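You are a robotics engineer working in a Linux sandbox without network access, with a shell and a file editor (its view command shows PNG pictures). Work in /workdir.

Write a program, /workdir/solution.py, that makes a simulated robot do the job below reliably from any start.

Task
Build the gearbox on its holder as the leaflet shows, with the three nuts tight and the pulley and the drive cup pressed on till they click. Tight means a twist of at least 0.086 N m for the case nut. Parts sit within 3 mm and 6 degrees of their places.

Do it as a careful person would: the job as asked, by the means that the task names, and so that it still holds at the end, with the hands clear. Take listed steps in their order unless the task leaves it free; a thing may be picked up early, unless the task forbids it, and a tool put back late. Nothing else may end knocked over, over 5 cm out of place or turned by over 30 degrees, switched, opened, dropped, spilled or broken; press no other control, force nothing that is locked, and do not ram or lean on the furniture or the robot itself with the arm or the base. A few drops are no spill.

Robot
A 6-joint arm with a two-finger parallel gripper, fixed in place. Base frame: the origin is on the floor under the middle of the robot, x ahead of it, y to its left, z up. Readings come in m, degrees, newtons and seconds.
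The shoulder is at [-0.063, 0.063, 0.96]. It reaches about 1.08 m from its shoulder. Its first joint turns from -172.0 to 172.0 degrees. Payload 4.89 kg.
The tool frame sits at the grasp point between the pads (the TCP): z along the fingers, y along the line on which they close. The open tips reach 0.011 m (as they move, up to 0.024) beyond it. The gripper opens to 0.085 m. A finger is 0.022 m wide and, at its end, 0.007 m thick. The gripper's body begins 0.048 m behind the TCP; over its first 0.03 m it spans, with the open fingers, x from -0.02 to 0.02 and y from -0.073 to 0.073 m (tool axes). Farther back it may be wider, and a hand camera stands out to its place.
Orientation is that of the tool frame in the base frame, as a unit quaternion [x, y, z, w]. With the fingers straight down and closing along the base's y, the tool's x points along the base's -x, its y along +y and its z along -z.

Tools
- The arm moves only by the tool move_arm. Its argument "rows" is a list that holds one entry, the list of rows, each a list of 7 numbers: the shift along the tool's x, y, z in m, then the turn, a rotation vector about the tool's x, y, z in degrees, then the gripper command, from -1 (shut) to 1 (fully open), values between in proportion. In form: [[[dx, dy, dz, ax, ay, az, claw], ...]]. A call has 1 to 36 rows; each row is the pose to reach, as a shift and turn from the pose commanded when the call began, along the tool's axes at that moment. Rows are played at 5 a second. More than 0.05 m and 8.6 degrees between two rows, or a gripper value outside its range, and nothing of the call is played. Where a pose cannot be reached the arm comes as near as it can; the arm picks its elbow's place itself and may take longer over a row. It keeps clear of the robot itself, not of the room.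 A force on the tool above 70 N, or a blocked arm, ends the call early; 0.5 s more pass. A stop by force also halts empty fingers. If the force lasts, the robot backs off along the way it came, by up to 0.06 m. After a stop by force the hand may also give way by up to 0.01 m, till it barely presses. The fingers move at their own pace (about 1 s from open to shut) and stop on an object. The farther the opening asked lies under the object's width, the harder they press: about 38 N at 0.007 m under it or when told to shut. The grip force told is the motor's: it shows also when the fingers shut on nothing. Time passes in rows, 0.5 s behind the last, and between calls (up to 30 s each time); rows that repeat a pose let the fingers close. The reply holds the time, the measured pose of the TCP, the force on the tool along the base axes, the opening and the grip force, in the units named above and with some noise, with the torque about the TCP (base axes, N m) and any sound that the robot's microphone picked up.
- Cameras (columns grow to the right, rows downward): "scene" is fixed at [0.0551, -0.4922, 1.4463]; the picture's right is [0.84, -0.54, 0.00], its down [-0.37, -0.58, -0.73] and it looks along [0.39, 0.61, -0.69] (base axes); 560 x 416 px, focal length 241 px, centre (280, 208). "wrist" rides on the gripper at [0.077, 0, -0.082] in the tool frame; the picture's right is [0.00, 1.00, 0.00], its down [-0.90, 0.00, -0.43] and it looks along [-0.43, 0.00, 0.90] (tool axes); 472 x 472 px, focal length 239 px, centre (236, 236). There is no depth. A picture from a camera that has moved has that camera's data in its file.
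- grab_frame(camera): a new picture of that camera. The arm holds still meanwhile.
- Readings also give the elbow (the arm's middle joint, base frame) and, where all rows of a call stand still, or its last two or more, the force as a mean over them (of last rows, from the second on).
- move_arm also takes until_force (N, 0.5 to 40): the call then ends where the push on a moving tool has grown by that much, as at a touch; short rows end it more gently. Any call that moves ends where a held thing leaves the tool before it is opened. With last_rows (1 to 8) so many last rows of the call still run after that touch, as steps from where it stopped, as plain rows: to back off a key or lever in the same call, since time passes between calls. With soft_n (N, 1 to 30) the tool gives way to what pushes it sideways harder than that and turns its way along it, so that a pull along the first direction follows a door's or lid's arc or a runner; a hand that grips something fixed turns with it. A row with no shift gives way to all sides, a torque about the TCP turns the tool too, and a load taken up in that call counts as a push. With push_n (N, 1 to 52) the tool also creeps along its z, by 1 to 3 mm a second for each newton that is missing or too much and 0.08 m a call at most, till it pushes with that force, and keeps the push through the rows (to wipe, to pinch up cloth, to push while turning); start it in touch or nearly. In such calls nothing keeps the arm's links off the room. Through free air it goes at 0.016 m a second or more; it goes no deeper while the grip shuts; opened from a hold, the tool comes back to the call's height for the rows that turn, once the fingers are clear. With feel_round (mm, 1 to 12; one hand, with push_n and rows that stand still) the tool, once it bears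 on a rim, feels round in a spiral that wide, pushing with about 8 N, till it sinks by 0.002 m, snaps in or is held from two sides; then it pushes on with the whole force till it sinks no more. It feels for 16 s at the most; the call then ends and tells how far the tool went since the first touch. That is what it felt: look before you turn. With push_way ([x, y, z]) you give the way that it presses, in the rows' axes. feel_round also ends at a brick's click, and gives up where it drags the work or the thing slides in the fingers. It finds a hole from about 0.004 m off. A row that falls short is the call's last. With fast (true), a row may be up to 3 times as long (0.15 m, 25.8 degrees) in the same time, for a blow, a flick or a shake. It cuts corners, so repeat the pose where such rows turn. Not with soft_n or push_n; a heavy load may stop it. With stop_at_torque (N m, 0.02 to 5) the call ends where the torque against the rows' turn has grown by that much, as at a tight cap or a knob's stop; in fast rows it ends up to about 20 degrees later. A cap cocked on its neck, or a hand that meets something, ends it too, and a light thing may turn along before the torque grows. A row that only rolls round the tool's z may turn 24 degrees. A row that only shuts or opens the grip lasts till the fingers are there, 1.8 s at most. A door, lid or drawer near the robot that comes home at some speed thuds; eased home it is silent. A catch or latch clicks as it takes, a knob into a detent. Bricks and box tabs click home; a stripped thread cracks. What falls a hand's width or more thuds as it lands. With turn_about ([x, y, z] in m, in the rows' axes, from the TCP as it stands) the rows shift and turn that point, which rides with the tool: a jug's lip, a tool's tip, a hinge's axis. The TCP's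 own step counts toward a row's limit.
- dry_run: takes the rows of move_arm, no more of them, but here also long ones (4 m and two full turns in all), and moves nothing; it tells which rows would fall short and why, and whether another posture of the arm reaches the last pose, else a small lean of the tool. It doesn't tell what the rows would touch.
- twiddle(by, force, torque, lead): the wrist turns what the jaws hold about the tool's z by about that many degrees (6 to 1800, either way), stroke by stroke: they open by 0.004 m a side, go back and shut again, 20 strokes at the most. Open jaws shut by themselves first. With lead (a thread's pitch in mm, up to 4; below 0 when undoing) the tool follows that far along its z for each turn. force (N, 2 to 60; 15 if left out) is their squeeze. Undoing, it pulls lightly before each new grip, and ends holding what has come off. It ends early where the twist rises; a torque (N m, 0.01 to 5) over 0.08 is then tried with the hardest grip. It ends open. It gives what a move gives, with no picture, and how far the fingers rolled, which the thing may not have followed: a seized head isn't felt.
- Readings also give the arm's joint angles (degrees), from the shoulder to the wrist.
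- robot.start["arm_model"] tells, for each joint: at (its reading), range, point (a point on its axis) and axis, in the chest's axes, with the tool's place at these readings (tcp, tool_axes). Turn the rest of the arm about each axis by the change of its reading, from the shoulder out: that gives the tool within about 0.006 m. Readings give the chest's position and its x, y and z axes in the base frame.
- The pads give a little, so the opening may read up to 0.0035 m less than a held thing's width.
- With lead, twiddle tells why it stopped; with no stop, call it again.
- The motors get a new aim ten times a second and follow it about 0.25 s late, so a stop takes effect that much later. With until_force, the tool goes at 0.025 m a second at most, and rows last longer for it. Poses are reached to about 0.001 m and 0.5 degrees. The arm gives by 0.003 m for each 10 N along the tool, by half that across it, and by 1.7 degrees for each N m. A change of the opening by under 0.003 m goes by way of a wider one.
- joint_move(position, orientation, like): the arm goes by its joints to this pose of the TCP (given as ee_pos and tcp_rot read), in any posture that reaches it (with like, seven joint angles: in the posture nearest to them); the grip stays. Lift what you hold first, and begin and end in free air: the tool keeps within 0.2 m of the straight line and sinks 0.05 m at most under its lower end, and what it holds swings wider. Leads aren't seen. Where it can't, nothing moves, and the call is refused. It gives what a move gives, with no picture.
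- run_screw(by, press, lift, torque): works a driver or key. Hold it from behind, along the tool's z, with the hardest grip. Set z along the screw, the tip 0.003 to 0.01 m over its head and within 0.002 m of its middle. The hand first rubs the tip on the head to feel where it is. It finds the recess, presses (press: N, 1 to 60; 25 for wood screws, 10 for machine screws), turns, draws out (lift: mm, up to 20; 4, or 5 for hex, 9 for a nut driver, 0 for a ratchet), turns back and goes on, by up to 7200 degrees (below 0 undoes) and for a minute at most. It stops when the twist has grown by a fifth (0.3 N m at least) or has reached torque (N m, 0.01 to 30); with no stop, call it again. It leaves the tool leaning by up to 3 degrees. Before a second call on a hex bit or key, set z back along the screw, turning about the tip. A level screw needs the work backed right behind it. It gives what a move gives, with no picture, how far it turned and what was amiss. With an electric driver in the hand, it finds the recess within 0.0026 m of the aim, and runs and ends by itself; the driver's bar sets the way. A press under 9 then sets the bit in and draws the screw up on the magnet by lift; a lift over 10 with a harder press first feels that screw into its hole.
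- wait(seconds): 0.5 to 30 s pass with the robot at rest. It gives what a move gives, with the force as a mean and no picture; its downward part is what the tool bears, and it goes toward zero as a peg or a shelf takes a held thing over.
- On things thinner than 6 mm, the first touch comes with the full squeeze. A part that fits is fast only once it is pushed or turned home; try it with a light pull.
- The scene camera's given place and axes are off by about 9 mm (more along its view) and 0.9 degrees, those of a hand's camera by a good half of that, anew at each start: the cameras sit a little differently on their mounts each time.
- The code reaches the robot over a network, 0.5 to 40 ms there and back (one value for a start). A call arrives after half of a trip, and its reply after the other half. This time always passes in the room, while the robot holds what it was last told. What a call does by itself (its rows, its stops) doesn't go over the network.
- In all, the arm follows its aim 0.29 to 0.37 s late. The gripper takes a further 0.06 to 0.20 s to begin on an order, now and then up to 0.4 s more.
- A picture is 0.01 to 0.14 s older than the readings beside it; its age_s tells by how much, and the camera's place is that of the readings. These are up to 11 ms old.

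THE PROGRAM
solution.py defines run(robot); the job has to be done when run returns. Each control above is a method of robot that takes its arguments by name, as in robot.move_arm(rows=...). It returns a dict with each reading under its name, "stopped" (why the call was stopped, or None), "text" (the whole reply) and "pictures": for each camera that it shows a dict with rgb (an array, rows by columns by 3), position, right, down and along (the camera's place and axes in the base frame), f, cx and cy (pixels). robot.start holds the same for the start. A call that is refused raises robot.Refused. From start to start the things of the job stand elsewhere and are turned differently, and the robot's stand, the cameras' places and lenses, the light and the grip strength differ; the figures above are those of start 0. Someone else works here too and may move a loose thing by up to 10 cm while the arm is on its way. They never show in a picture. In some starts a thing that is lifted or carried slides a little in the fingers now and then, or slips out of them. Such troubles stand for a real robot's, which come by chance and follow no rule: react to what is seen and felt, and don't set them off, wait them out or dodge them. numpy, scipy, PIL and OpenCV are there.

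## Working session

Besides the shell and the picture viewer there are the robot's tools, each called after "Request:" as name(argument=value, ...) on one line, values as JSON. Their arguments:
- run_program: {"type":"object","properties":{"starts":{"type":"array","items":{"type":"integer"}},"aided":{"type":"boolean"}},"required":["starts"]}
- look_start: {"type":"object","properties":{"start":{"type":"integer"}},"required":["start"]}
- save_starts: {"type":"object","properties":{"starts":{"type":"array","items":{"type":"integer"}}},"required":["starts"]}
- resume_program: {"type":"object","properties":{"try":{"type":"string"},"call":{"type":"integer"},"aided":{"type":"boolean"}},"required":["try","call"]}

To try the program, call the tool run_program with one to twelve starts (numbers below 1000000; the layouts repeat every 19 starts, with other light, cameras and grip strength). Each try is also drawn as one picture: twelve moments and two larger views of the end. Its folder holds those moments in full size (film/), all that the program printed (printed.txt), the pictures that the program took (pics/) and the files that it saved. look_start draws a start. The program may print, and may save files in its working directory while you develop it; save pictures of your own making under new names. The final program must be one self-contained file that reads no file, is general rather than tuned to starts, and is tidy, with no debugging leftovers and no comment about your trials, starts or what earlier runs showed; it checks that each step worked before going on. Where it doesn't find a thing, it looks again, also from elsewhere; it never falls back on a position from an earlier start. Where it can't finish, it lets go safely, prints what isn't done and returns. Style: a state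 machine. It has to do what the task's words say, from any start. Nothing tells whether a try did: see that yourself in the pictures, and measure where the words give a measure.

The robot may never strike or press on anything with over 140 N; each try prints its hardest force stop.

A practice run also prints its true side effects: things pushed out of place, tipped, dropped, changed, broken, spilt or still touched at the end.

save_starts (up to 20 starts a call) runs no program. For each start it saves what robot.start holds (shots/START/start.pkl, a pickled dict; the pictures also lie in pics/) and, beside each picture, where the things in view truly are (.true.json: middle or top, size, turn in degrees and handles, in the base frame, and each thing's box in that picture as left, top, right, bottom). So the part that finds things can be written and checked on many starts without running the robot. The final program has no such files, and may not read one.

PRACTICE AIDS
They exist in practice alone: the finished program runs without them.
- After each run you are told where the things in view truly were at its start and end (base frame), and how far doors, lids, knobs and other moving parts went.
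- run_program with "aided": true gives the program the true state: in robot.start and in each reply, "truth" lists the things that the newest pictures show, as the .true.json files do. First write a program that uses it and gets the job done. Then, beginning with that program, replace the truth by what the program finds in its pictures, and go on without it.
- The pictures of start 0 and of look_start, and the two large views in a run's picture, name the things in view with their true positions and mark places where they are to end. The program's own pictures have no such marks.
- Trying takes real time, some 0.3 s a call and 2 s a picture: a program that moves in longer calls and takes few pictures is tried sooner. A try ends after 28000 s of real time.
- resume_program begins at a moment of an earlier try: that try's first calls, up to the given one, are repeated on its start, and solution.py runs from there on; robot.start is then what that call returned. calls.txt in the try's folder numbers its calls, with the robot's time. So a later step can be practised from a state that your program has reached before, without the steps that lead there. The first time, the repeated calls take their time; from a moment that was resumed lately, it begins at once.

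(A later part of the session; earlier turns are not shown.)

```bash
cd /workdir; cat src/a_geometry.py src/b_parts.py
```

```text
"""Builds the gearbox on its holder, in the order of the leaflet.

Lengths are in mm and angles in degrees, except where the robot is called.
A pose is a 4 x 4 matrix. A part's own frame has its origin in the middle of
its foot and z along its axis; for the two cases the origin lies under the
large bearing, with x toward the narrow end.
"""
from dataclasses import dataclass
from enum import Enum, auto
from functools import cached_property, lru_cache
from itertools import islice

import cv2
import numpy as np
from scipy import ndimage
from scipy.spatial.transform import Rotation

# ---------------------------------------------------------------- geometry

UP = np.array([0.0, 0.0, 1.0])


def unit(v):
    return v / np.maximum(np.linalg.norm(v, axis=-1, keepdims=True), 1e-9)


def shift(x=0.0, y=0.0, z=0.0):
    pose = np.eye(4)
    pose[:3, 3] = x, y, z
    return pose


def turn(x=0.0, y=0.0, z=0.0):
    """The pose turned by a rotation vector."""
    pose = np.eye(4)
    pose[:3, :3] = Rotation.from_rotvec([x, y, z], degrees=True).as_matrix()
    return pose


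def inverse(pose):
    return np.linalg.inv(pose)


def apply(pose, points):
    return np.asarray(points, float) @ pose[:3, :3].T + pose[:3, 3]


def rotation_vector(pose):
    return Rotation.from_matrix(pose[:3, :3]).as_rotvec(degrees=True)


def angle_between(a, b):
    return float(np.degrees(np.arccos(np.clip(unit(a) @ unit(b), -1, 1))))


def heading(v):
    return float(np.degrees(np.arctan2(v[1], v[0])))


def wrap(angle):
    return (angle + 180) % 360 - 180


def distance_across(a, b):
    """Horizontal distance between two points."""
    return float(np.hypot(a[0] - b[0], a[1] - b[1]))


def tilt_toward(axis):
    """The smallest turn that takes the vertical to this axis."""
    pivot = np.cross(UP, axis)
    if np.linalg.norm(pivot) < 1e-6:
        pivot = np.array([1.0, 0.0, 0.0])
    return turn(*(unit(pivot) * angle_between(UP, axis)))


def circle(radius, x=0.0, y=0.0):
    sides = int(np.clip(5 * radius, 12, 48))
    angles = np.arange(sides) * 2 * np.pi / sides
    return np.c_[np.cos(angles), np.sin(angles)] * radius / np.cos(np.pi / sides) + [x, y]


def rectangle(x0, x1, y0, y1):
    x0, x1, y0, y1 = *sorted((x0, x1)), *sorted((y0, y1))
    return np.array([[x0, y0], [x1, y0], [x1, y1], [x0, y1]], float)


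def mirrored(half):
    """A closed outline from its half at y > 0."""
    half = np.array(half, float)
    return np.vstack([half, half[::-1] * [1, -1]])


def trace(outline, z, step=1.5):
    """Points along a closed outline at height z, and its direction at each."""
    points, tangents = [], []
    for a, b in zip(outline, np.roll(outline, -1, axis=0)):
        count = max(1, round(np.linalg.norm(b - a) / step))
        for share in (np.arange(count) + 0.5) / count:
            points.append([*(a + share * (b - a)), z])
            tangents.append([*unit(b - a), 0.0])
    return np.array(points), np.array(tangents)


class Prism:
    """A convex, anticlockwise outline drawn out from z0 to z1."""

    def __init__(self, outline, z0, z1):
        self.outline, self.z0, self.z1 = outline, z0, z1
        self.corners = np.array([[x, y, z] for x, y in outline for z in (z0, z1)])
        sides = unit(np.roll(outline, -1, axis=0) - outline)
        walls = np.c_[sides[:, 1], -sides[:, 0], np.zeros(len(sides))]
        self.normals = np.vstack([walls, UP, -UP])
        self.offsets = np.r_[(walls[:, :2] * outline).sum(1), z1, -z0][:, None]

    def distance(self, points):
        """How far outside each point lies, at the least; below 0 inside."""
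        return (self.normals @ points.reshape(-1, 3).T - self.offsets).max(0).reshape(points.shape[:-1])

    def hides(self, points, eye, margin):
        """Whether the prism, grown by margin, lies between each point and the eye."""
        flat = points.reshape(-1, 3)
        rate = self.normals @ (eye - flat).T + 1e-9
        reached = (self.offsets + margin - self.normals @ flat.T) / rate
        enters = np.where(rate < 0, reached, 0.0).max(0)
        leaves = np.where(rate > 0, reached, 1.0).min(0)
        return (enters < leaves).reshape(points.shape[:-1])

    def contour(self, eye):
        """Points on the upright edges that bound the prism as seen from the eye."""
        facing = self.normals[:-2] @ eye > self.offsets[:-2, 0]
        corners = self.outline[facing != np.roll(facing, 1)]
        heights = np.arange(self.z0 + 0.75, self.z1 - 0.5, 1.5)
        return np.array([[x, y, z] for x, y in corners for z in heights]).reshape(-1, 3)


class Shape:
    """A body made of prisms, with outlines (rims of holes, seals) on its faces."""

    def __init__(self, prisms, marks=()):
        self.prisms = prisms
        self.outlines = [(p.outline, z) for p in prisms for z in (p.z0, p.z1)] + list(marks)
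        self.corners = np.vstack([p.corners for p in prisms])
        self.low, self.high = self.corners.min(0), self.corners.max(0)
        self.middle = (self.low + self.high) / 2
        self.radius = float(np.linalg.norm(self.corners - self.middle, axis=1).max())

    @cached_property
    def traced(self):
        parts = [trace(outline, z) for outline, z in self.outlines]
        return np.vstack([p for p, _ in parts]), np.vstack([t for _, t in parts])

    @cached_property
    def skin(self):
        """Points spread over the walls."""
        step = max(3.0, self.radius / 30)
        return np.vstack([trace(p.outline, z, step)[0] for p in self.prisms
                          for z in np.linspace(p.z0, p.z1, 2 + int((p.z1 - p.z0) / step))] + [self.corners])

    def distance(self, points):
        return np.min([p.distance(points) for p in self.prisms], axis=0)

    def hides(self, points, eye, margin=0.0):
        return np.any([p.hides(points, eye, margin) for p in self.prisms], axis=0)

    def edges(self, eye):
        """The edge points that the eye sees, and the edges' directions."""
        upright = np.vstack([p.contour(eye) for p in self.prisms])
        points = np.vstack([self.traced[0], upright])
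        tangents = np.vstack([self.traced[1], np.tile(UP, (len(upright), 1))])
        seen = ~self.hides(points, eye, -0.1)
        return points[seen], tangents[seen]


@dataclass(eq=False)
class Solid:
    """A shape at a pose."""
    shape: Shape
    pose: np.ndarray

    @property
    def middle(self):
        return apply(self.pose, self.shape.middle)

    @property
    def bottom(self):
        return float((self.shape.corners @ self.pose[2, :3]).min() + self.pose[2, 3])

    @property
    def top(self):
        return float((self.shape.corners @ self.pose[2, :3]).max() + self.pose[2, 3])

    def gap_to(self, other, far=30.0):
        """The room between the two, counted up to far; below 0 where they overlap."""
        gap = far
        if np.linalg.norm(self.middle - other.middle) < self.shape.radius + other.shape.radius + far:
            there = inverse(self.pose) @ other.pose
            for shape, points in ((self.shape, apply(there, other.shape.skin)),
                                  (other.shape, apply(inverse(there), self.shape.corners))):
                points = points[np.all((points > shape.low - far) & (points < shape.high + far), axis=1)]
                gap = min(gap, shape.distance(points).min(initial=far))
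        return float(gap)


def turned_shape(tiers, rings=()):
    """A round body from (radius, z0, z1) tiers and (radius, z) rings on its faces."""
    return Shape([Prism(circle(r), z0, z1) for r, z0, z1 in tiers], [(circle(r), z) for r, z in rings])


def box(x0, x1, y0, y1, z0, z1):
    return Prism(rectangle(x0, x1, y0, y1), z0, z1)


def tip_depth(gap):
    """How far the fingertips reach beyond the TCP at this opening."""
    return float(np.sqrt(57.5 ** 2 - (gap / 2 - 5.7) ** 2) - 33.3)


@lru_cache(maxsize=None)
def gripper_shape(gap):
    """The gripper in the tool frame, at an opening in whole mm."""
    tip, inner = tip_depth(gap), gap / 2
    prisms = [box(-20, 20, -73, 73, -115, tip - 64)]
    for side in (-1, 1):
        prisms += [box(-11, 11, side * inner, side * (inner + 7), tip - 40, tip),
                   box(-8, 8, side * inner, side * (inner + 13), tip - 40, tip - 6),
                   box(-15, 15, side * inner, side * (inner + 22), tip - 50, tip - 40),
                   box(-20, 20, side * inner, side * (inner + 36), tip - 64, tip - 50)]
    return Shape(prisms)


@lru_cache(maxsize=None)
def hand_shape(gap):
    """The gripper with the wrist and the camera."""
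    return Shape(gripper_shape(gap).prisms + [Prism(circle(43), -290, -108), box(68, 110, -24, 24, -130, -92),
                                              box(-60, -30, -22, 22, -138, -94)])


# ---------------------------------------------------------------- the kit

BEARING_SEATS = (0.0, 33.0, 56.0)
STUDS = ((18.2, 20.4), (18.2, -20.4), (82.0, 0.0))
DOWELS = ((-16.3, -9.0), (42.7, 12.0))
CASE_OUTLINE = mirrored([(88.0, 1.6), (86.6, 4.4), (84.0, 6.0), (60.0, 15.0), (20.0, 26.4), (17.4, 26.7),
                         (-4.8, 23.8), (-13.5, 20.2), (-20.2, 13.5), (-23.8, 4.8)])
SCRIBED_OUTLINE = mirrored([(89.8, 2.0), (88.0, 5.4), (84.8, 7.6), (60.3, 16.5), (20.4, 28.1), (17.3, 28.4),
                            (-5.0, 25.4), (-14.3, 21.4), (-21.4, 14.3), (-25.3, 5.0)])
CASE_ON_HOLDER = -26.3

# The bench, as (x0, x1, y0, y1) from the middle of the holder's top; y points to the leaflet.
HOLDER_AREA = (-74, 74, -41, 41)
GREEN_MAT = (-300, 300, -110, 200)
BLUE_MAT = (320, 940, -110, 200)
RACK_AREA = (-265, -75, 78, 122)
TABLE = (-386, 1100, -400, 400)
USUAL_HOLDER_TOP = 750.0
HOLDER_HEIGHT = 8.0
HOLDER_OUTLINE = rectangle(*HOLDER_AREA)


@dataclass(frozen=True)
class Band:
    """A stretch of a part's height that the pads can grip."""
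    width: float
    z0: float
    z1: float


@dataclass(eq=False)
class Kind:
    name: str
    colour: str
    shape: Shape
    bands: list             # it is fitted by the first
    grip_z: float           # height of the fingertips over its foot when it is fitted
    leans: tuple = (0,)     # the tilts of its axis at which it can rest
    fall: float = 6.0       # how far it may sink from the fingers when it is set down
    grip_x: float = 0.0
    is_round: bool = True

    @property
    def width(self):
        return self.bands[0].width

    @property
    def radius(self):
        """Half its width, seen from above."""
        return float(self.shape.high[1])


def both_faces(radii, height):
    return [(r, z) for r in radii for z in (0, height)]


def case(name, height, studs, holes, grip_z):
    shape = Shape([Prism(CASE_OUTLINE, 0, height), *studs], [(circle(*hole), height) for hole in holes])
    return Kind(name, 'grey', shape, [Band(53.5, 0, height)], grip_z, fall=0, grip_x=18.2, is_round=False)


def bearing(name, radius, rings):
    shape = turned_shape([(radius, 0, 6.7)], both_faces(rings, 6.7))
    return Kind(name, 'grey', shape, [Band(2 * radius, 0, 6.7)], 3.2, (0, 90))


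def gear(name, radius, shaft, height, leans):
    shape = turned_shape([(shaft, 0, 6.5), (radius, 6.5, 16.5), (shaft, 16.5, height - 1),
                          (shaft - 0.9, height - 1, height)])
    return Kind(name, 'grey', shape, [Band(2 * shaft, 16.5, height - 1), Band(2 * radius, 6.5, 16.5)], 18.8, leans, 0)


def carrier(name, bore, body, flange):
    shape = turned_shape([(body, 0, 5.5), (flange, 5.5, 12)], [(flange - 3.6, 12), *both_faces((bore,), 12)])
    return Kind(name, 'purple', shape, [Band(2 * flange + 0.2, 5.5, 12)], 6.5, (0, 90, 180))


LOWER_CASE = case('lower case', 10, [Prism(circle(2, x, y), 10, 41) for x, y in STUDS],
                  [*zip((12.9, 8.9, 8.9), BEARING_SEATS), *((3.6, x, y) for x, y in DOWELS)], 2.0)
UPPER_CASE = case('upper case', 22, [], [*zip((12.3, 8.3, 8.3), BEARING_SEATS), *((2.4, x, y) for x, y in STUDS)], 6.0)
LARGE_BEARING = bearing('large bearing', 12, (10.5, 7.4, 6.1))
SMALL_BEARING = bearing('small bearing', 8, (4.2,))
DIFFERENTIAL = gear('differential gear', 19.4, 5, 45, (0, 29, 90, 115))
IDLER = gear('idler gear', 13.2, 3.5, 31, (0, 37, 90, 122))
TOP_SHAFT = gear('top shaft', 9.4, 3.5, 45, (0, 50, 95))
LARGE_CARRIER = carrier('large carrier', 6.1, 11.5, 14.1)
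SMALL_CARRIER = carrier('small carrier', 4.4, 7.6, 10.1)
NUT = Kind('case nut', 'red', turned_shape([(5.7, 0, 6), (7.8, 6, 15)], both_faces((2.3,), 15)),
           [Band(15.6, 6, 15)], 7.5, (0, 90, 180))
PULLEY = Kind('belt pulley', 'red', turned_shape([(12, 0, 1), (10.5, 1, 11.8), (12, 11.8, 12.8)], both_faces((4,), 12.8)),
              [Band(24, 0, 12.8)], 2.5, (0, 90))
DRIVE_CUP = Kind('drive cup', 'grey', turned_shape([(8.7, 0, 26)], [(5.5, 0)]), [Band(17.5, 0, 26)], 13.0, (0, 90, 180))
KINDS = (LOWER_CASE, UPPER_CASE, LARGE_BEARING, SMALL_BEARING, DIFFERENTIAL, IDLER, TOP_SHAFT,
         LARGE_CARRIER, SMALL_CARRIER, NUT, PULLEY, DRIVE_CUP)


class Part(Solid):
    """A part where it was seen last, and how well the pictures bore it out."""

    def __init__(self, kind, pose, likeness=1.0):
        super().__init__(kind.shape, pose)
        self.kind, self.likeness = kind, likeness

    @property
    def lean(self):
        return angle_between(self.pose[:3, 2], UP)


@dataclass(eq=False)
class Step:
    """One part to be fitted. Places are given in the lower case's frame."""
    kind: Kind
    place: tuple            # of its foot
    entry: float            # how far over its place it first meets a close fit
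    slack: float            # how far over its place it may stop and still have gone in
    straddle: float = 0.0   # opening at which the fingertips reach its top past the shafts
    closing: float = 90.0   # heading of the line on which the fingers close

    def __str__(self):
        return f'{self.kind.name} at {self.place[0]:g}, {self.place[1]:g} mm'

    @property
    def top(self):
        """Where the fingertips can feel the fitted part's top."""
        if self.kind.is_round:
            return np.add(self.place, self.kind.shape.high * UP)
        return np.add(self.place, [60, 0, self.kind.shape.prisms[0].z1])


def nut_step(x, y):
    """The fingers keep to both sides of the line to the nearest tall shaft."""
    shaft = min((0.0, 56.0), key=lambda u: abs(u - x))
    return Step(NUT, (x, y, 32), 9, 6, closing=heading((shaft - x, -y)) + 90)


STEPS = [Step(LOWER_CASE, (0, 0, 0), 9, 2.5, 14),
         Step(SMALL_BEARING, (56, 0, 6), 4, 2.9), Step(SMALL_BEARING, (33, 0, 6), 4, 2.9),
         Step(LARGE_BEARING, (0, 0, 6), 4, 2.9),
         Step(TOP_SHAFT, (56, 0, 6.3), 7, 3), Step(IDLER, (33, 0, 6.3), 7, 3), Step(DIFFERENTIAL, (0, 0, 6.3), 7, 3),
         Step(UPPER_CASE, (0, 0, 10), 32, 2.5, 14),
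         Step(SMALL_CARRIER, (56, 0, 26.5), 25.5, 2.7, 13), Step(SMALL_CARRIER, (33, 0, 26.5), 11.5, 2.7, 13),
         Step(LARGE_CARRIER, (0, 0, 26.5), 25.5, 2.7, 16),
         *(nut_step(x, y) for x, y in STUDS),
         Step(DRIVE_CUP, (0, 0, 39.5), 13, 7), Step(PULLEY, (56, 0, 39.5), 13, 7, 14)]
PRESSED_ON = (DRIVE_CUP, PULLEY)
```

```bash
cd /workdir; cat src/c_vision.py src/d_bench.py
```

```text
# ---------------------------------------------------------------- pictures

SLOPE_UNIT = np.float32(1 / 4096)


def sample(image, pixels, smooth=cv2.INTER_LINEAR):
    """The image's values at an array of (column, row) places."""
    flat = np.ascontiguousarray(pixels, np.float32).reshape(-1, 2)
    padded = np.vstack([flat, np.zeros((-len(flat) % 512, 2), np.float32)]).reshape(-1, 512, 2)
    values = cv2.remap(image, padded, None, smooth, borderMode=cv2.BORDER_REPLICATE)
    return values.reshape(-1, *image.shape[2:])[:len(flat)].reshape(*pixels.shape[:-1], *image.shape[2:])


@lru_cache(maxsize=None)
def pixel_rays(size, centre, focal):
    """For each pixel, its ray in the camera's axes."""
    pixels = np.dstack(np.meshgrid(*map(np.arange, size)))
    return np.dstack([(pixels - centre) / focal, np.ones(pixels.shape[:2])]).astype(np.float32)


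class View:
    """A picture with its camera's pose. The hand camera's is reckoned from the TCP, through the mount."""

    def __init__(self, picture, mount=np.eye(4), tool=None, gap=85):
        self.image = np.asarray(picture['rgb'], np.uint8)
        self.size, self.focal = self.image.shape[1::-1], picture['f']
        self.centre = picture['cx'] - 0.5, picture['cy'] - 0.5
        axes = np.stack([picture['right'], picture['down'], picture['along']], axis=1)
        self.nominal = shift(*(np.multiply(picture['position'], 1000) if tool is None else tool[:3, 3]))
        self.nominal[:3, :3] = Rotation.from_matrix(axes).as_matrix()
        self.tool, self.hand = tool, gripper_shape(round(gap))
        self.remount(mount)

    @property
    def rgb(self):
        return self.image.astype(np.float32)

    @property
    def rays(self):
        return pixel_rays(self.size, self.centre, self.focal)

    @cached_property
    def slopes(self):
        """Colour slopes to the right and downward, against the brightness round about, in SLOPE_UNITs."""
        smooth = cv2.GaussianBlur(self.rgb, (0, 0), 0.6)
        level = SLOPE_UNIT * (40 + cv2.GaussianBlur(self.rgb.mean(2), (0, 0), 4)[..., None])
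        return [(cv2.Sobel(smooth, -1, dx, 1 - dx, ksize=3, scale=1 / 8) / level).astype(np.int16) for dx in (1, 0)]

    @cached_property
    def ridges(self):
        """Above 0 on thin bright lines, below 0 on thin dark ones."""
        red = np.log(cv2.GaussianBlur(self.rgb[..., 0], (0, 0), 0.7) + 8)
        return red - cv2.GaussianBlur(red, (0, 0), 3)

    @cached_property
    def tint(self):
        """Red and blue against green, which neither shade nor exposure changes much."""
        logs = np.log(cv2.GaussianBlur(self.rgb, (0, 0), 0.7) + 8)
        return logs[..., (0, 2)] - logs[..., 1:2]

    @property
    def lightness(self):
        return np.log(cv2.GaussianBlur(self.rgb, (0, 0), 0.7) + 8).mean(2)

    @cached_property
    def open_sight(self):
        """The pixels that the hand leaves free."""
        free = self.shows(apply(self.camera, 250 * self.rays[::4, ::4]), 2).astype(np.uint8)
        return cv2.erode(cv2.resize(free, self.size, interpolation=cv2.INTER_NEAREST), np.ones((5, 5))) > 0

    def silhouette(self, shape, pose):
        mask = np.zeros(self.size[::-1], np.uint8)
        for prism in shape.prisms:
            pixels = self.project(apply(pose, prism.corners)).clip(-1e5, 1e5)
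            cv2.fillConvexPoly(mask, cv2.convexHull(np.round(8 * pixels).astype(np.int32)), 1, shift=3)
        return mask

    def clear_of(self, solids):
        """The pixels that neither the hand nor these solids take up."""
        taken = sum((self.silhouette(s.shape, s.pose) for s in solids), np.zeros(self.size[::-1], np.uint8))
        return self.open_sight & (cv2.dilate(taken, np.ones((5, 5))) == 0)

    def remount(self, mount):
        self.camera = self.nominal @ mount
        self.eye = self.camera[:3, 3]

    def project(self, points):
        local = (points - self.eye) @ self.camera[:3, :3]
        return local[..., :2] / np.maximum(local[..., 2:], 1.0) * self.focal + self.centre

    def shows(self, points, margin=1.0):
        """Whether each point is in the picture and not behind the hand."""
        pixels = self.project(points)
        inside = np.all((pixels > 3) & (pixels < np.array(self.size) - 4), axis=-1)
        inside &= (points - self.eye) @ self.camera[:3, 2] > 20
        if self.tool is not None:
            back = inverse(self.tool)
            inside &= ~self.hand.hides(apply(back, points), apply(back, self.eye), margin)
        return inside

    def strokes(self, points, tangents):
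        """Pixels of edge points, and the pixel steps for a third of a gear tooth along the edges."""
        pixels = self.project(points)
        return pixels, self.project(points + 0.78 * tangents) - pixels

    def edge_strength(self, pixels, strokes, smooth=cv2.INTER_LINEAR):
        """Colour slope across and along such edges, evened out over one tooth."""
        gx, gy = (SLOPE_UNIT / 3 * sum(sample(slope, pixels + k * strokes, smooth) for k in (-1, 0, 1))
                  for slope in self.slopes)
        tx, ty = np.split(unit(strokes), 2, axis=-1)
        return np.linalg.norm(gx * ty - gy * tx, axis=-1), np.linalg.norm(gx * tx + gy * ty, axis=-1)

    def support(self, pixels, strokes):
        """From 0 to 1: how clearly the picture has such an edge at each place."""
        across, along = self.edge_strength(pixels, strokes)
        return np.maximum(across - along, 0) / (across + 0.06)

    def visible_edges(self, shape, pose, others=()):
        points, tangents = shape.edges(apply(inverse(pose), self.eye))
        points, tangents = apply(pose, points), tangents @ pose[:3, :3].T
        seen = self.shows(points)
        for other in others:
            back = inverse(other.pose)
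            seen &= ~other.shape.hides(apply(back, points), apply(back, self.eye), -0.2)
        return points[seen], tangents[seen]


def across_strokes(strokes):
    return unit(strokes)[..., ::-1] * [1, -1]


def peak_offsets(profiles, steps):
    """Place and height of each profile's highest peak, nearer ones preferred."""
    peaks = np.zeros(profiles.shape, bool)
    peaks[:, 1:-1] = (profiles[:, 1:-1] >= profiles[:, :-2]) & (profiles[:, 1:-1] > profiles[:, 2:])
    best = np.argmax(profiles * peaks * np.exp(-0.7 * (steps / steps[-1]) ** 2), axis=1).clip(1, len(steps) - 2)
    rows = np.arange(len(profiles))
    before, at, after = (profiles[rows, best + k] for k in (-1, 0, 1))
    finer = 0.5 * (before - after) / np.minimum(before - 2 * at + after, -1e-9)
    return steps[best] + finer.clip(-1, 1) * (steps[1] - steps[0]), at * peaks[rows, best]


def robust_step(rows, offsets, weights, stiffness, moved, reach):
    """Solves rows @ step = offsets, heedless of outliers, with springs that draw moved + step to zero."""
    step = np.zeros(len(moved))
    for width in (reach, reach / 2, max(reach / 4, 0.5), max(reach / 6, 0.5)):
        weighted = rows.T * weights / (1 + ((rows @ step - offsets) / width) ** 2)
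        step = np.linalg.solve(weighted @ rows + stiffness, weighted @ offsets - stiffness @ moved)
    return step


def edge_score(shape, pose, views, others=()):
    """Mean support that the pictures give to the shape's edges at this pose."""
    supports = [view.support(*view.strokes(*edges)) for view in views
                for edges in [view.visible_edges(shape, pose, others)] if len(edges[0])]
    return float(np.concatenate(supports).mean()) if sum(map(len, supports)) > 15 else 0.0


def search_shifts(shape, pose, views, shifts, others=()):
    """The best of the poses that these shifts give, and its score."""
    total, count = np.zeros(len(shifts)), 0
    for view in views:
        points, tangents = view.visible_edges(shape, pose, others)
        every = max(1, len(points) // 120)
        points, tangents = points[::every], tangents[::every]
        if len(points):
            strokes = view.strokes(points, tangents)[1]
            total += view.support(view.project(points + shifts[:, None]), strokes).sum(1)
            count += len(points)
    best = int(total.argmax())
    return shift(*shifts[best]) @ pose, total[best] / max(count, 15)


def level_shifts(reach, step):
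    line = np.arange(-np.floor(reach / step), np.floor(reach / step) + 1) * step
    return np.array([[x, y, 0.0] for x in line for y in line if np.hypot(x, y) <= reach])


def fit_pose(shape, pose, views, spread, others=(), axes=np.eye(3), reaches=(2.5, 2.0, 1.5, 1.5)):
    """Draws the shape's edges onto those in the pictures.

    spread gives how far the given pose may be off: three shifts and three
    turns about the shape's middle, along the given axes.
    """
    stiffness = np.diag(1 / np.square(np.r_[spread[:3], np.radians(spread[3:])]))
    moved = np.zeros(6)
    for reach in reaches:
        steps = np.arange(-reach, reach + 0.01, 0.25)
        middle = apply(pose, shape.middle)
        rows, offsets, weights = [np.zeros((0, 6))], [np.zeros(0)], [np.zeros(0)]
        for view in views:
            points, tangents = view.visible_edges(shape, pose, others)
            if len(points) == 0:
                continue
            pixels, strokes = view.strokes(points, tangents)
            normals = across_strokes(strokes)
            across, along = view.edge_strength(pixels[:, None] + steps[:, None] * normals[:, None],
                                               strokes[:, None], cv2.INTER_CUBIC)
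            offset, height = peak_offsets(across, steps)
            rates = np.stack([((view.project(points + 0.1 * a) - pixels) * normals).sum(1) / 0.1 for a in axes.T], 1)
            rows.append(np.c_[rates, np.cross((points - middle) @ axes, rates)])
            offsets.append(offset)
            weights.append(np.maximum(height - along.mean(1), 0) / (height + 0.05))
        rows, offsets, weights = np.vstack(rows), np.concatenate(offsets), np.concatenate(weights)
        step = robust_step(rows, offsets, weights, stiffness, moved, reach)
        moved += step
        pose = shift(*(middle + axes @ step[:3])) @ turn(*np.degrees(axes @ step[3:])) @ shift(*-middle) @ pose
    return pose


# ---------------------------------------------------------------- the bench

def surface_colours(rgb):
    """How much each pixel looks like green mat, blue mat and wood, from 0 to 1."""
    r, g, b = np.moveaxis(rgb + 8, -1, 0)
    signs = (g - np.maximum(r, b)) / g - 0.03, (b - np.maximum(r * 1.15, g)) / b, (np.minimum(r, g * 1.1) - b) / r - 0.14
    return np.clip(np.stack(signs, -1) / 0.08, 0, 1).astype(np.float32)


def within(area, x, y, margin=0.0):
    x0, x1, y0, y1 = area
    return (x > x0 - margin) & (x < x1 + margin) & (y > y0 - margin) & (y < y1 + margin)


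def bench_pattern(x, y):
    """What speaks for (+) and against (-) the bench at these places, for each surface colour."""
    holder, rack = within(HOLDER_AREA, x, y), within(RACK_AREA, x, y)
    green = within(GREEN_MAT, x, y) & ~holder & ~rack
    blue = within(BLUE_MAT, x, y)
    wood = within(TABLE, x, y) & (y < GREEN_MAT[3]) & ~green & ~blue & ~holder
    near = within(GREEN_MAT, x, y, 120)
    layers = 1.0 * green - 1.0 * (near & ~green), 0.3 * blue - 0.3 * (wood | green), 0.2 * wood - 0.5 * (green | blue)
    return np.stack(layers, -1).astype(np.float32)


def level_grid(pose, half_x, half_y, step):
    """Points of a grid in the pose's xy plane, as an array of rows along its x."""
    x, y = np.meshgrid(*(np.arange(-(half // step), half // step + 1) * step for half in (half_x, half_y)))
    return apply(pose, np.stack([x, y, np.zeros_like(x)], -1))


def match_bench(views, around, reach, turns, step):
    """The holder's pose at which the bench's colours fit the pictures best, and the share that fits."""
    extent = 640
    points = level_grid(around, reach + extent, reach + extent, step)
    seen, count = np.zeros(points.shape, np.float32), np.zeros(points.shape[:2] + (1,), np.float32)
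    for view in views:
        shown = view.shows(points)[..., None]
        seen += shown * sample(surface_colours(view.rgb), view.project(points - HOLDER_HEIGHT * UP))
        count += shown
    seen /= np.maximum(count, 1)
    results = []
    for angle in turns:
        x, y, _ = np.moveaxis(level_grid(turn(z=-angle), extent, extent, step), -1, 0)
        pattern = bench_pattern(x, y)
        scores = cv2.matchTemplate(seen, pattern, cv2.TM_CCORR) / pattern.clip(0).sum()
        row, column = np.unravel_index(scores.argmax(), scores.shape)
        place = (np.array([column, row]) - (len(scores) - 1) / 2) * step
        results.append((around @ shift(*place) @ turn(z=angle), float(scores.max())))
    return max(results, key=lambda result: result[1])


def holder_rim(view, holder):
    """The holder's upper rim, where it is seen against the mat: a step in greenness."""
    points, tangents = trace(HOLDER_OUTLINE, 0, 4)
    outward = np.cross(tangents, UP)
    kept = ((apply(inverse(holder), view.eye) - points) * outward).sum(1) < 3
    green = cv2.GaussianBlur(np.log((view.rgb[..., 1] + 8) / (view.rgb[..., 0] + 8)), (0, 0), 0.8)
    return points[kept], outward[kept], lambda pixels: np.gradient(sample(green, pixels), axis=1) / 0.004


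def scribed_line(view, holder):
    """The case's outline, drawn on the holder."""
    points, tangents = trace(SCRIBED_OUTLINE + [CASE_ON_HOLDER, 0], 0, 3)
    return points, np.cross(tangents, UP), lambda pixels: sample(view.ridges, pixels, cv2.INTER_CUBIC) / -0.015


def mat_grid(view, holder):
    """The mat's white lines, between their crossings."""
    x, y = (a.ravel() for a in np.meshgrid(np.arange(-260, 261, 20.0), np.arange(-80, 161, 20.0)))
    points = np.c_[np.r_[x, x + 10], np.r_[y + 10, y], np.full(2 * len(x), -HOLDER_HEIGHT)]
    across = np.repeat(np.eye(3)[:2], len(x), axis=0)
    kept = ~within(HOLDER_AREA, *points.T[:2], 12) & ~within(RACK_AREA, *points.T[:2], 20)
    kept &= np.linalg.norm(apply(holder, points) - view.eye, axis=1) < 300
    return points[kept], across[kept], lambda pixels: sample(view.ridges, pixels, cv2.INTER_CUBIC) / 0.03


def sight_marks(view, holder, marks, reach):
    """Finds marks near where they are expected: their points, the pixel direction across each, and how far off it is."""
    points, across, response = marks(view, holder)
    shown = view.shows(apply(holder, points), 6)
    points, across = points[shown], across[shown]
    if not len(points):
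        return points, np.zeros((0, 2)), np.zeros(0)
    pixels, strokes = view.strokes(apply(holder, points), np.cross(across, UP) @ holder[:3, :3].T)
    normals = across_strokes(strokes)
    normals *= np.sign(((view.project(apply(holder, points + across)) - pixels) * normals).sum(1, keepdims=True))
    steps = np.arange(-reach, reach + 0.01, 0.25)
    probes = pixels[:, None] + steps[:, None] * normals[:, None]
    offsets, heights = peak_offsets(sum(response(probes + k * strokes[:, None]) for k in (-1.5, 0, 1.5)) / 3, steps)
    found = heights > 1
    return points[found], normals[found], offsets[found]


def calibrate(sightings, mount, holder, reaches, turn_spread):
    """Adjusts the hand camera's mount and the holder's pose to (view, marks) pairs."""
    stiffness = np.diag(1 / np.square([20, 20, 20, *[turn_spread] * 3, 20, 20, 20, 5]))
    moved = np.zeros(10)

    def changed(step):
        return mount @ shift(*step[:3]) @ turn(*step[3:6]), holder @ shift(*step[6:9]) @ turn(z=step[9])

    def across(view, points, normals, step):
        new_mount, new_holder = changed(step)
        view.remount(new_mount)
        return (view.project(apply(new_holder, points)) * normals).sum(1)

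    for reach in reaches:
        rows, offsets = [], []
        for view, marks in sightings:
            view.remount(mount)
            points, normals, offset = sight_marks(view, holder, marks, reach)
            here = across(view, points, normals, np.zeros(10))
            rows.append(np.stack([across(view, points, normals, step) - here for step in 0.01 * np.eye(10)], 1) / 0.01)
            offsets.append(offset)
        step = robust_step(np.vstack(rows), np.concatenate(offsets), 1.0, stiffness, moved, reach)
        moved += step
        mount, holder = changed(step)
    for view, _ in sightings:
        view.remount(mount)
    return mount, holder


def share_in_place(views, holder, marks):
    """The share of the marks that the pictures show within a pixel of their places."""
    found = sum((np.abs(sight_marks(view, holder, marks, 2)[2]) < 1).sum() for view in views)
    return found / max(1, sum(view.shows(apply(holder, marks(view, holder)[0]), 6).sum() for view in views))
```

```bash
cd /workdir; cat src/e_arm.py src/f_room.py
```

```text
# ---------------------------------------------------------------- the arm

TOOL_DOWN = turn(y=180)


def straight(start, end):
    """The straight way between two poses, as a function of 0..1."""
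    move, vector = end[:3, 3] - start[:3, 3], rotation_vector(inverse(start) @ end)
    return lambda share: shift(*(share * move)) @ start @ turn(*(share * vector))


def divide(way, pace):
    """Poses along a way, at most pace apart and turned little enough to be rows."""
    probes = [way(share) for share in np.linspace(0, 1, 9)]
    steps = [inverse(a) @ b for a, b in zip(probes, probes[1:])]
    count = 8 * max(max(np.linalg.norm(s[:3, 3]) / pace, np.linalg.norm(rotation_vector(s)) / 7.5) for s in steps)
    count = max(1, int(np.ceil(count - 0.01)))
    return [way(k / count) for k in range(1, count + 1)]


class Arm:
    """Moves the tool to absolute poses and keeps the latest readings."""

    def __init__(self, robot):
        self.robot = robot
        self.reading = robot.start
        self.aim = self.pose
        self.gap = 85.0
        model = robot.start['arm_model']
        points, axes = 1000 * np.array(model['point']), np.array(model['axis'])
        self.base = points[0] + 1000 * np.array(robot.start['chest position'])
        in_plane = lambda v: np.linalg.norm(v - (v @ axes[1]) * axes[1])
        tcp, tool_z = 1000 * np.array(model['tcp']), np.array(model['tool_axes'])[2]
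        self.hand_length = float((tcp - points[5]) @ tool_z)
        wrist = tcp - self.hand_length * tool_z
        self.sideways = float((wrist - points[0]) @ axes[1])
        self.wrist_link = in_plane(wrist - points[4])
        self.full_reach = in_plane(points[3] - points[1]) + in_plane(points[4] - points[3])

    @property
    def pose(self):
        pose = shift(*np.multiply(self.reading['ee_pos'], 1000))
        pose[:3, :3] = Rotation.from_quat(self.reading['tcp_rot']).as_matrix()
        return pose

    @property
    def width(self):
        return 1000 * self.reading['gripper_width']

    def facing(self, point):
        """Heading of the arm's plane when the wrist is over this point."""
        reach = max(distance_across(point, self.base), self.sideways + 1)
        return heading(point - self.base) - float(np.degrees(np.arcsin(self.sideways / reach)))

    def pointing(self, point, spin=0.0, pitch=0.0):
        """The tool at a point. At spin 0 the camera is on the robot's side; pitch lowers the camera."""
        return shift(*point) @ turn(z=self.facing(point) + spin) @ turn(y=-pitch) @ TOOL_DOWN

    def attitude(self, pose):
        """The tool's lean (x, y) and spin, measured from the arm's plane."""
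        local = turn(z=-self.facing(pose[:3, 3])) @ pose @ TOOL_DOWN
        lean = tilt_toward(local[:3, 2])
        return np.r_[rotation_vector(lean)[:2], heading((inverse(lean) @ local)[:3, 0])]

    def reaches(self, pose, spare=6.0):
        wrist = pose[:3, 3] - self.hand_length * pose[:3, 2]
        across = turn(z=self.facing(wrist))[:3, 1]
        link = unit(np.cross(pose[:3, 2], across))
        forearm_end = wrist - self.wrist_link * link
        stretch = np.linalg.norm(forearm_end - self.sideways * across - self.base)
        roll = angle_between(-pose[:3, 0], link)
        return 190 < stretch < self.full_reach - spare and roll < 168 and forearm_end[2] > pose[2, 3] + 85

    def row(self, pose, gap):
        step = inverse(self.aim) @ pose
        return [*map(float, step[:3, 3] / 1000), *map(float, rotation_vector(step)), float(gap) / 42.5 - 1]

    def call(self, poses, gaps, **options):
        """One call of move_arm; true if it ran to its end."""
        start, end = self.aim, poses[-1]
        self.reading = self.robot.move_arm(rows=[[self.row(*row) for row in zip(poses, gaps)]], **options)
        stop = self.reading['stopped']
        self.aim, self.gap = end, gaps[-1]
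        miss = inverse(end) @ self.pose
        ran = not stop and np.linalg.norm(miss[:3, 3]) < 10 and np.linalg.norm(rotation_vector(miss)) < 6
        if stop and "row's line" in stop:
            way = unit(end[:3, 3] - start[:3, 3])
            self.aim = shift(*(way * ((self.pose - end)[:3, 3] @ way))) @ end
        elif not ran or 'push_n' in options:
            self.aim = self.pose
        return ran

    def play(self, poses, **options):
        """Plays one row for each pose, in as many calls as that takes; true if nothing stopped it."""
        while poses:
            turned = [np.linalg.norm(rotation_vector(inverse(self.aim) @ pose)) > 160 for pose in poses[:36]]
            count = max(1, (turned + [True]).index(True))
            if not self.call(poses[:count], [self.gap] * count, **options):
                return False
            poses = poses[count:]
        return True

    def glide(self, poses):
        """Plays the poses and eases into the last, which the arm would otherwise miss by some mm."""
        last_step = straight([self.aim, *poses][-2], poses[-1])
        ran = self.play(poses[:-1] + [last_step(share) for share in (0.55, 0.82, 0.94, 0.98, 1, 1)])
        drift = (self.pose - self.aim)[:3, 3]
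        if np.linalg.norm(drift) > 1.5:
            self.aim = shift(*drift) @ self.aim
        return ran

    def crossing(self, start, end):
        """The way between two poses, as a function of 0..1, that keeps the wrist within its range."""
        a, b = (np.r_[pose[:3, 3], self.attitude(pose)] for pose in (start, end))

        def way(share):
            *point, lean_x, lean_y, spin = a + share * (b - a)
            return shift(*point) @ turn(z=self.facing(np.array(point))) @ turn(lean_x, lean_y) @ turn(z=spin) @ TOOL_DOWN
        return way

    def touch(self, pose, force, pace=1.5):
        """Goes straight toward the pose, and stops where the push has grown by force; true if it did."""
        return not self.play(divide(straight(self.aim, pose), pace), until_force=force)

    def settle(self, pose, within=0.3):
        """Trims the aim till the tool is measured at the pose."""
        for _ in range(8):
            error = pose[:3, 3] - self.pose[:3, 3]
            if np.hypot(*error[:2]) < within and abs(error[2]) < 0.6:
                break
            self.play([shift(*(0.7 * error)) @ self.aim])

    def grip(self, gap):
        self.gap = float(np.clip(gap, 0, 85))
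        self.play([self.aim] * 2)

# ---------------------------------------------------------------- what lies where

WOOD, GREEN, BLUE, STEEL, BEECH = (0.14, -0.28), (-0.26, -0.21), (-0.27, 0.2), (0.0, 0.0), (0.21, -0.41)
PART_TINTS = {'grey': (-0.03, -0.06), 'purple': (0.2, 0.25), 'red': (0.7, -0.3)}
# Area, height and tint of each level surface; later ones cover earlier ones.
SURFACES = ((TABLE, -10, WOOD), (GREEN_MAT, -8, GREEN), (BLUE_MAT, -8, BLUE),
            (RACK_AREA, 4, BEECH), (HOLDER_AREA, 0, STEEL))
# Area and height of the room that the jobs next door take up.
OTHER_JOBS = (((-900, -420, -150, 400), 100), ((425, 950, -110, 200), 25), ((570, 950, -110, 200), 110))
LEAFLET_FOOT = 198.0
WORK_AREA = (-384, 415, -370, 330)
PLAIN_MATCH, LEAST_MATCH = 0.95, 0.6


def leaflet_solid(bench_pose, x0, x1):
    profile = np.array([[0, -10], [230, -10], [230, 262], [198, 262]]) + [LEAFLET_FOOT, 0]
    return Solid(Shape([Prism(profile, x0, x1)]), bench_pose @ turn(*[120 / np.sqrt(3)] * 3))


def best_views(views, point, radius, count=4):
    """The pictures that show this place whole, from near and from above."""
    ring = point + trace(circle(radius), 0, 5)[0][::3]
    merits = [view.shows(np.vstack([ring, ring + 20 * UP])).mean() ** 3
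              * (view.eye[2] - point[2]) / np.sum(np.square(view.eye - point)) for view in views]
    return [views[k] for k in np.argsort(merits)[::-1][:count] if merits[k] > max(0.3 * max(merits), 0)]


def likeness(kind, pose, views, others):
    """How well the pictures bear out such a part there, by edges, outline and colour; about 1 if it is there."""
    inside, outside, tints = [np.zeros(1)], [np.zeros(1)], [np.zeros((1, 2))]
    for view in views:
        free = view.clear_of(others)
        depth = np.linalg.norm(view.eye - pose[:3, 3])
        apart = cv2.distanceTransform(1 - view.silhouette(kind.shape, pose), cv2.DIST_L2, 3) * depth / view.focal
        inside.append(view.standout[free & (apart == 0)])
        outside.append(view.standout[free & (apart > 2) & (apart < 5)])
        tints.append(view.tint[free & (apart == 0)] - view.cast)
    tint = np.median(np.vstack(tints), axis=0)
    colour = min(PART_TINTS, key=lambda name: np.linalg.norm(tint - PART_TINTS[name]))
    outline = np.concatenate(inside).mean() - np.concatenate(outside).mean()
    return edge_score(kind.shape, pose, views, others) + 0.5 * outline - 0.15 * (colour != kind.colour)


def shows_bore(view, cup):
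    """Whether the upper end of the standing drive cup is its foot, which has a dark bore inside a lighter rim."""
    end, ring = cup.middle + cup.shape.middle, unit(trace(circle(1), 0, 0.2)[0])
    rim, bore = (sample(view.lightness, view.project(end + radius * ring)) for radius in (7.5, 4.8))
    return np.percentile(rim - bore, 30) > 0.35


class Bench:
    """The holder's pose, the fixed things round it, and the parts."""

    def __init__(self, pose):
        self.pose = pose
        self.loose, self.fitted = [], []
        blocks = [(area, top) for area, top, _ in SURFACES] + list(OTHER_JOBS)
        self.fixed = [Solid(Shape([box(*area, -20, top)]), pose) for area, top in blocks]
        self.fixed += [Solid(Shape([Prism(circle(3, x + CASE_ON_HOLDER, y), 0, 8) for x, y in DOWELS]), pose),
                       leaflet_solid(pose, 395, 850)]
        self.leaflet = leaflet_solid(pose, *TABLE[:2])

    @property
    def top(self):
        return self.pose[2, 3]

    @property
    def case(self):
        """The lower case's pose on the holder."""
        return self.pose @ shift(CASE_ON_HOLDER)

    def local(self, points):
        return apply(inverse(self.pose), points)

    def height(self, points):
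        """Height of the bench, or of the fitted cases, under each point."""
        x, y, _ = np.moveaxis(self.local(points), -1, 0)
        heights = np.full(x.shape, float(SURFACES[0][1]))
        for area, top, _ in SURFACES[1:]:
            heights[within(area, x, y)] = top
        for part in self.fitted:
            if not part.kind.is_round:
                block = part.shape.prisms[0]
                over = block.distance(apply(inverse(part.pose), points) * [1, 1, 0] + UP) < 0
                heights[over] = part.pose[2, 3] + block.z1 - self.top
        return heights + self.top

    def lower(self, shape, pose):
        """The pose, moved up or down till the shape rests."""
        corners = apply(pose, shape.corners)
        return shift(z=(self.height(corners) - corners[:, 2]).max()) @ pose

    def is_on_the_work(self, part):
        return any(part.gap_to(other) < 3 for other in self.fitted)

    def fixed_gap(self, solid):
        """The room between a solid and all that cannot be moved aside."""
        return min(solid.gap_to(other) for other in [*self.fixed, self.leaflet, *self.fitted])

    def has_room(self, solids, room):
        """Whether all these solids keep that far from everything."""
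        floor = min(solid.bottom for solid in solids) - room
        things = [thing for thing in (*self.fitted, *self.loose, *self.fixed, self.leaflet) if thing.top > floor]
        return all(solid.gap_to(thing, room + 1) > room for thing in things for solid in solids)

    def neighbours(self, point, without=None):
        return [part for part in self.loose + self.fitted
                if part is not without and distance_across(part.middle, point) < part.shape.radius + 70]

    def study(self, view):
        """Notes in the view its colour cast and, from 0 to 1, how unlike the bare bench each pixel looks."""
        camera = (inverse(self.pose) @ view.camera).astype(np.float32)
        rays = view.rays @ camera[:3, :3].T
        slant = np.moveaxis(rays[..., :2] / np.maximum(-rays[..., 2:], 1e-3), -1, 0)

        def on(area, top, margin):
            return within(area, *(camera[:2, 3, None, None] + (camera[2, 3] - top) * slant), margin)

        covered, faces = ~view.open_sight, []
        for area, top, tint in SURFACES[::-1]:
            face = on(area, top, -1) & ~covered
            faces.append((face, (on(area, top, 2) | on(area, -HOLDER_HEIGHT, 2)) & ~covered, tint))
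            covered = covered | face
        bare, lightness = view.clear_of([self.leaflet, *self.fitted]), view.lightness
        casts = [view.tint[face & bare][::7] - tint for face, _, tint in faces]
        view.cast = np.median(np.vstack(casts + [np.zeros((1, 2))]), axis=0)
        view.standout = np.ones(covered.shape, np.float32)
        for face, near, tint in faces:
            usual, dark = view.cast + tint, -np.inf
            if (face & bare).sum() > 3000:
                usual = np.median(view.tint[face & bare][::7], axis=0)
                dark = np.median(lightness[face & bare][::7]) - 0.7
            unlike = np.maximum(np.linalg.norm(view.tint[near] - usual, axis=-1) / 0.1 - 1, (dark - lightness[near]) / 0.2)
            view.standout[near] = np.minimum(view.standout[near], unlike.clip(0, 1))
        return view

    def top_view(self, views, area, known):
        """Points 2 mm apart over the area, and at each the share of the pictures that show something new there."""
        x, y = np.meshgrid(np.arange(*area[:2], 2.0), np.arange(*area[2:], 2.0))
        points = apply(self.pose, np.dstack([x, y, np.zeros_like(x)]))
        points[..., 2] = self.height(points) + 4
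        total, weights = np.zeros(x.shape), np.zeros(x.shape)
        for view in views:
            pixels, distance = view.project(points), np.linalg.norm(view.eye - points, axis=-1)
            steep = view.eye[2] - points[..., 2] > 0.6 * distance
            weight = sample(view.clear_of(known).astype(np.float32), pixels) * steep * (200 / distance) ** 2
            total += weight * sample(view.standout, pixels)
            weights += weight
        return points, total / (weights + 0.03)

    def find_leaflet(self, views):
        """Narrows the leaflet from the table's width to its own."""
        x0, x1 = WORK_AREA[:2]
        taken = self.top_view(views, (x0, x1, LEAFLET_FOOT + 35, LEAFLET_FOOT + 45), [])[1].mean(0) > 0.5
        labels, _ = ndimage.label(ndimage.binary_closing(taken, iterations=3))
        run = x0 + 2 * np.flatnonzero(taken & (labels == labels[len(labels) // 2]))
        if len(run) > 180:
            self.leaflet = leaflet_solid(self.pose, run[0] - 6, run[-1] + 6)

    def find_parts(self, views, area, least=LEAST_MATCH):
        """Adds the parts that the pictures show in the area, beyond those that are known."""
        tried = []
        for _ in range(3):
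            count = len(self.loose)
            points, share = self.top_view(views, area, [self.leaflet, *self.loose, *self.fitted])
            blobs = ndimage.binary_fill_holes(cv2.GaussianBlur(share, (0, 0), 1.25) > 0.45)
            depths = 2 * ndimage.distance_transform_edt(np.pad(blobs, 1))[1:-1, 1:-1]
            labels, number = ndimage.label(blobs)
            for depth in (depths * (labels == k + 1) for k in range(number)):
                radius = depth.max()
                seed = points[depth > radius - 0.5].mean(0)
                if radius > 4.5 and all(distance_across(seed, old) > 4 for old in tried):
                    tried.append(seed)
                    kinds = [kind for kind in KINDS if 0.55 * kind.radius < radius < 1.5 * kind.radius + 5]
                    self.add(self.identify(kinds, [seed], 8, views), least)
            if len(self.loose) == count:
                break

    def missing(self):
        """The kinds of which fewer parts are known than the gearbox has."""
        known = [part.kind for part in self.loose + self.fitted]
        return [kind for kind in KINDS if known.count(kind) < sum(step.kind is kind for step in STEPS)]

    def find_on_holder(self, views):
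        """Parts hardly stand out on the steel, so those that are missing are sought there by their edges."""
        seeds = apply(self.pose, [[x, y, 0] for x in (-56, -19, 19, 56) for y in (-20, 20)])
        for kind in self.missing():
            part = self.identify([kind], seeds, 28, views, 0.5) if kind.is_round else None
            if part and edge_score(kind.shape, part.pose, best_views(views, part.middle, kind.radius),
                                   self.neighbours(part.middle)) > 0.42:
                self.add(part, 0)

    def add(self, part, least):
        if part and part.likeness >= least:
            self.loose.append(part)

    def identify(self, kinds, seeds, reach, views, enough=PLAIN_MATCH):
        """The part, of one of these kinds and near one of the seeds, that fits the pictures best."""
        found = []
        for standing in (True, False):
            for seed in seeds:
                seen, others = best_views(views, seed, reach + 5), self.neighbours(seed)
                found += [self.try_part(kind, lean, seed, reach, seen, others) for kind in kinds
                          for lean in kind.leans if seen and (lean % 180 == 0) == standing]
            found = [part for part in found if all(part.gap_to(other) > -2.5 for other in self.loose + self.fitted)]
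            if found and max(part.likeness for part in found) > enough:
                break
        return max(found, key=lambda part: part.likeness, default=None)

    def try_part(self, kind, lean, seed, reach, views, others):
        """Such a part at such a lean, where it fits the pictures best."""
        headings = range(0, 360, 8 if not kind.is_round else 20 if lean % 180 else 360)
        bulk = np.array([kind.grip_x / 2, 0, min(11, kind.shape.middle[2])])
        poses = [self.lower(kind.shape, shift(*seed) @ turn(z=h) @ turn(y=lean) @ shift(*-bulk)) for h in headings]
        shifts = level_shifts(reach, 1.5 if len(poses) == 1 else 2.5)
        pose, _ = max((search_shifts(kind.shape, p, views, shifts, others) for p in poses), key=lambda found: found[1])
        return self.fit(Part(kind, self.lower(kind.shape, pose)), views, others)

    def fit(self, part, views, others):
        """The part, drawn onto the pictures. A round one that stands on the bench stays standing on it."""
        rests = abs(self.lower(part.shape, part.pose) - part.pose)[2, 3] < 0.8
        stands = part.kind.is_round and rests and min(part.lean, 180 - part.lean) < 2
        pose = part.pose
        for _ in range(1 if stands else 2):
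            pose = fit_pose(part.shape, pose, views, [3, 3, 0.01, 0.01, 0.01, 0.01] if stands else [3, 3, 1, 3, 3, 5], others)
        return Part(part.kind, pose, likeness(part.kind, pose, views, others))

    def refit(self, part, views):
        """The loose part as closer pictures show it."""
        others = self.neighbours(part.middle, part)
        pose, _ = search_shifts(part.shape, part.pose, views, level_shifts(4, 0.8), others)
        return self.fit(Part(part.kind, pose), views, others)
```

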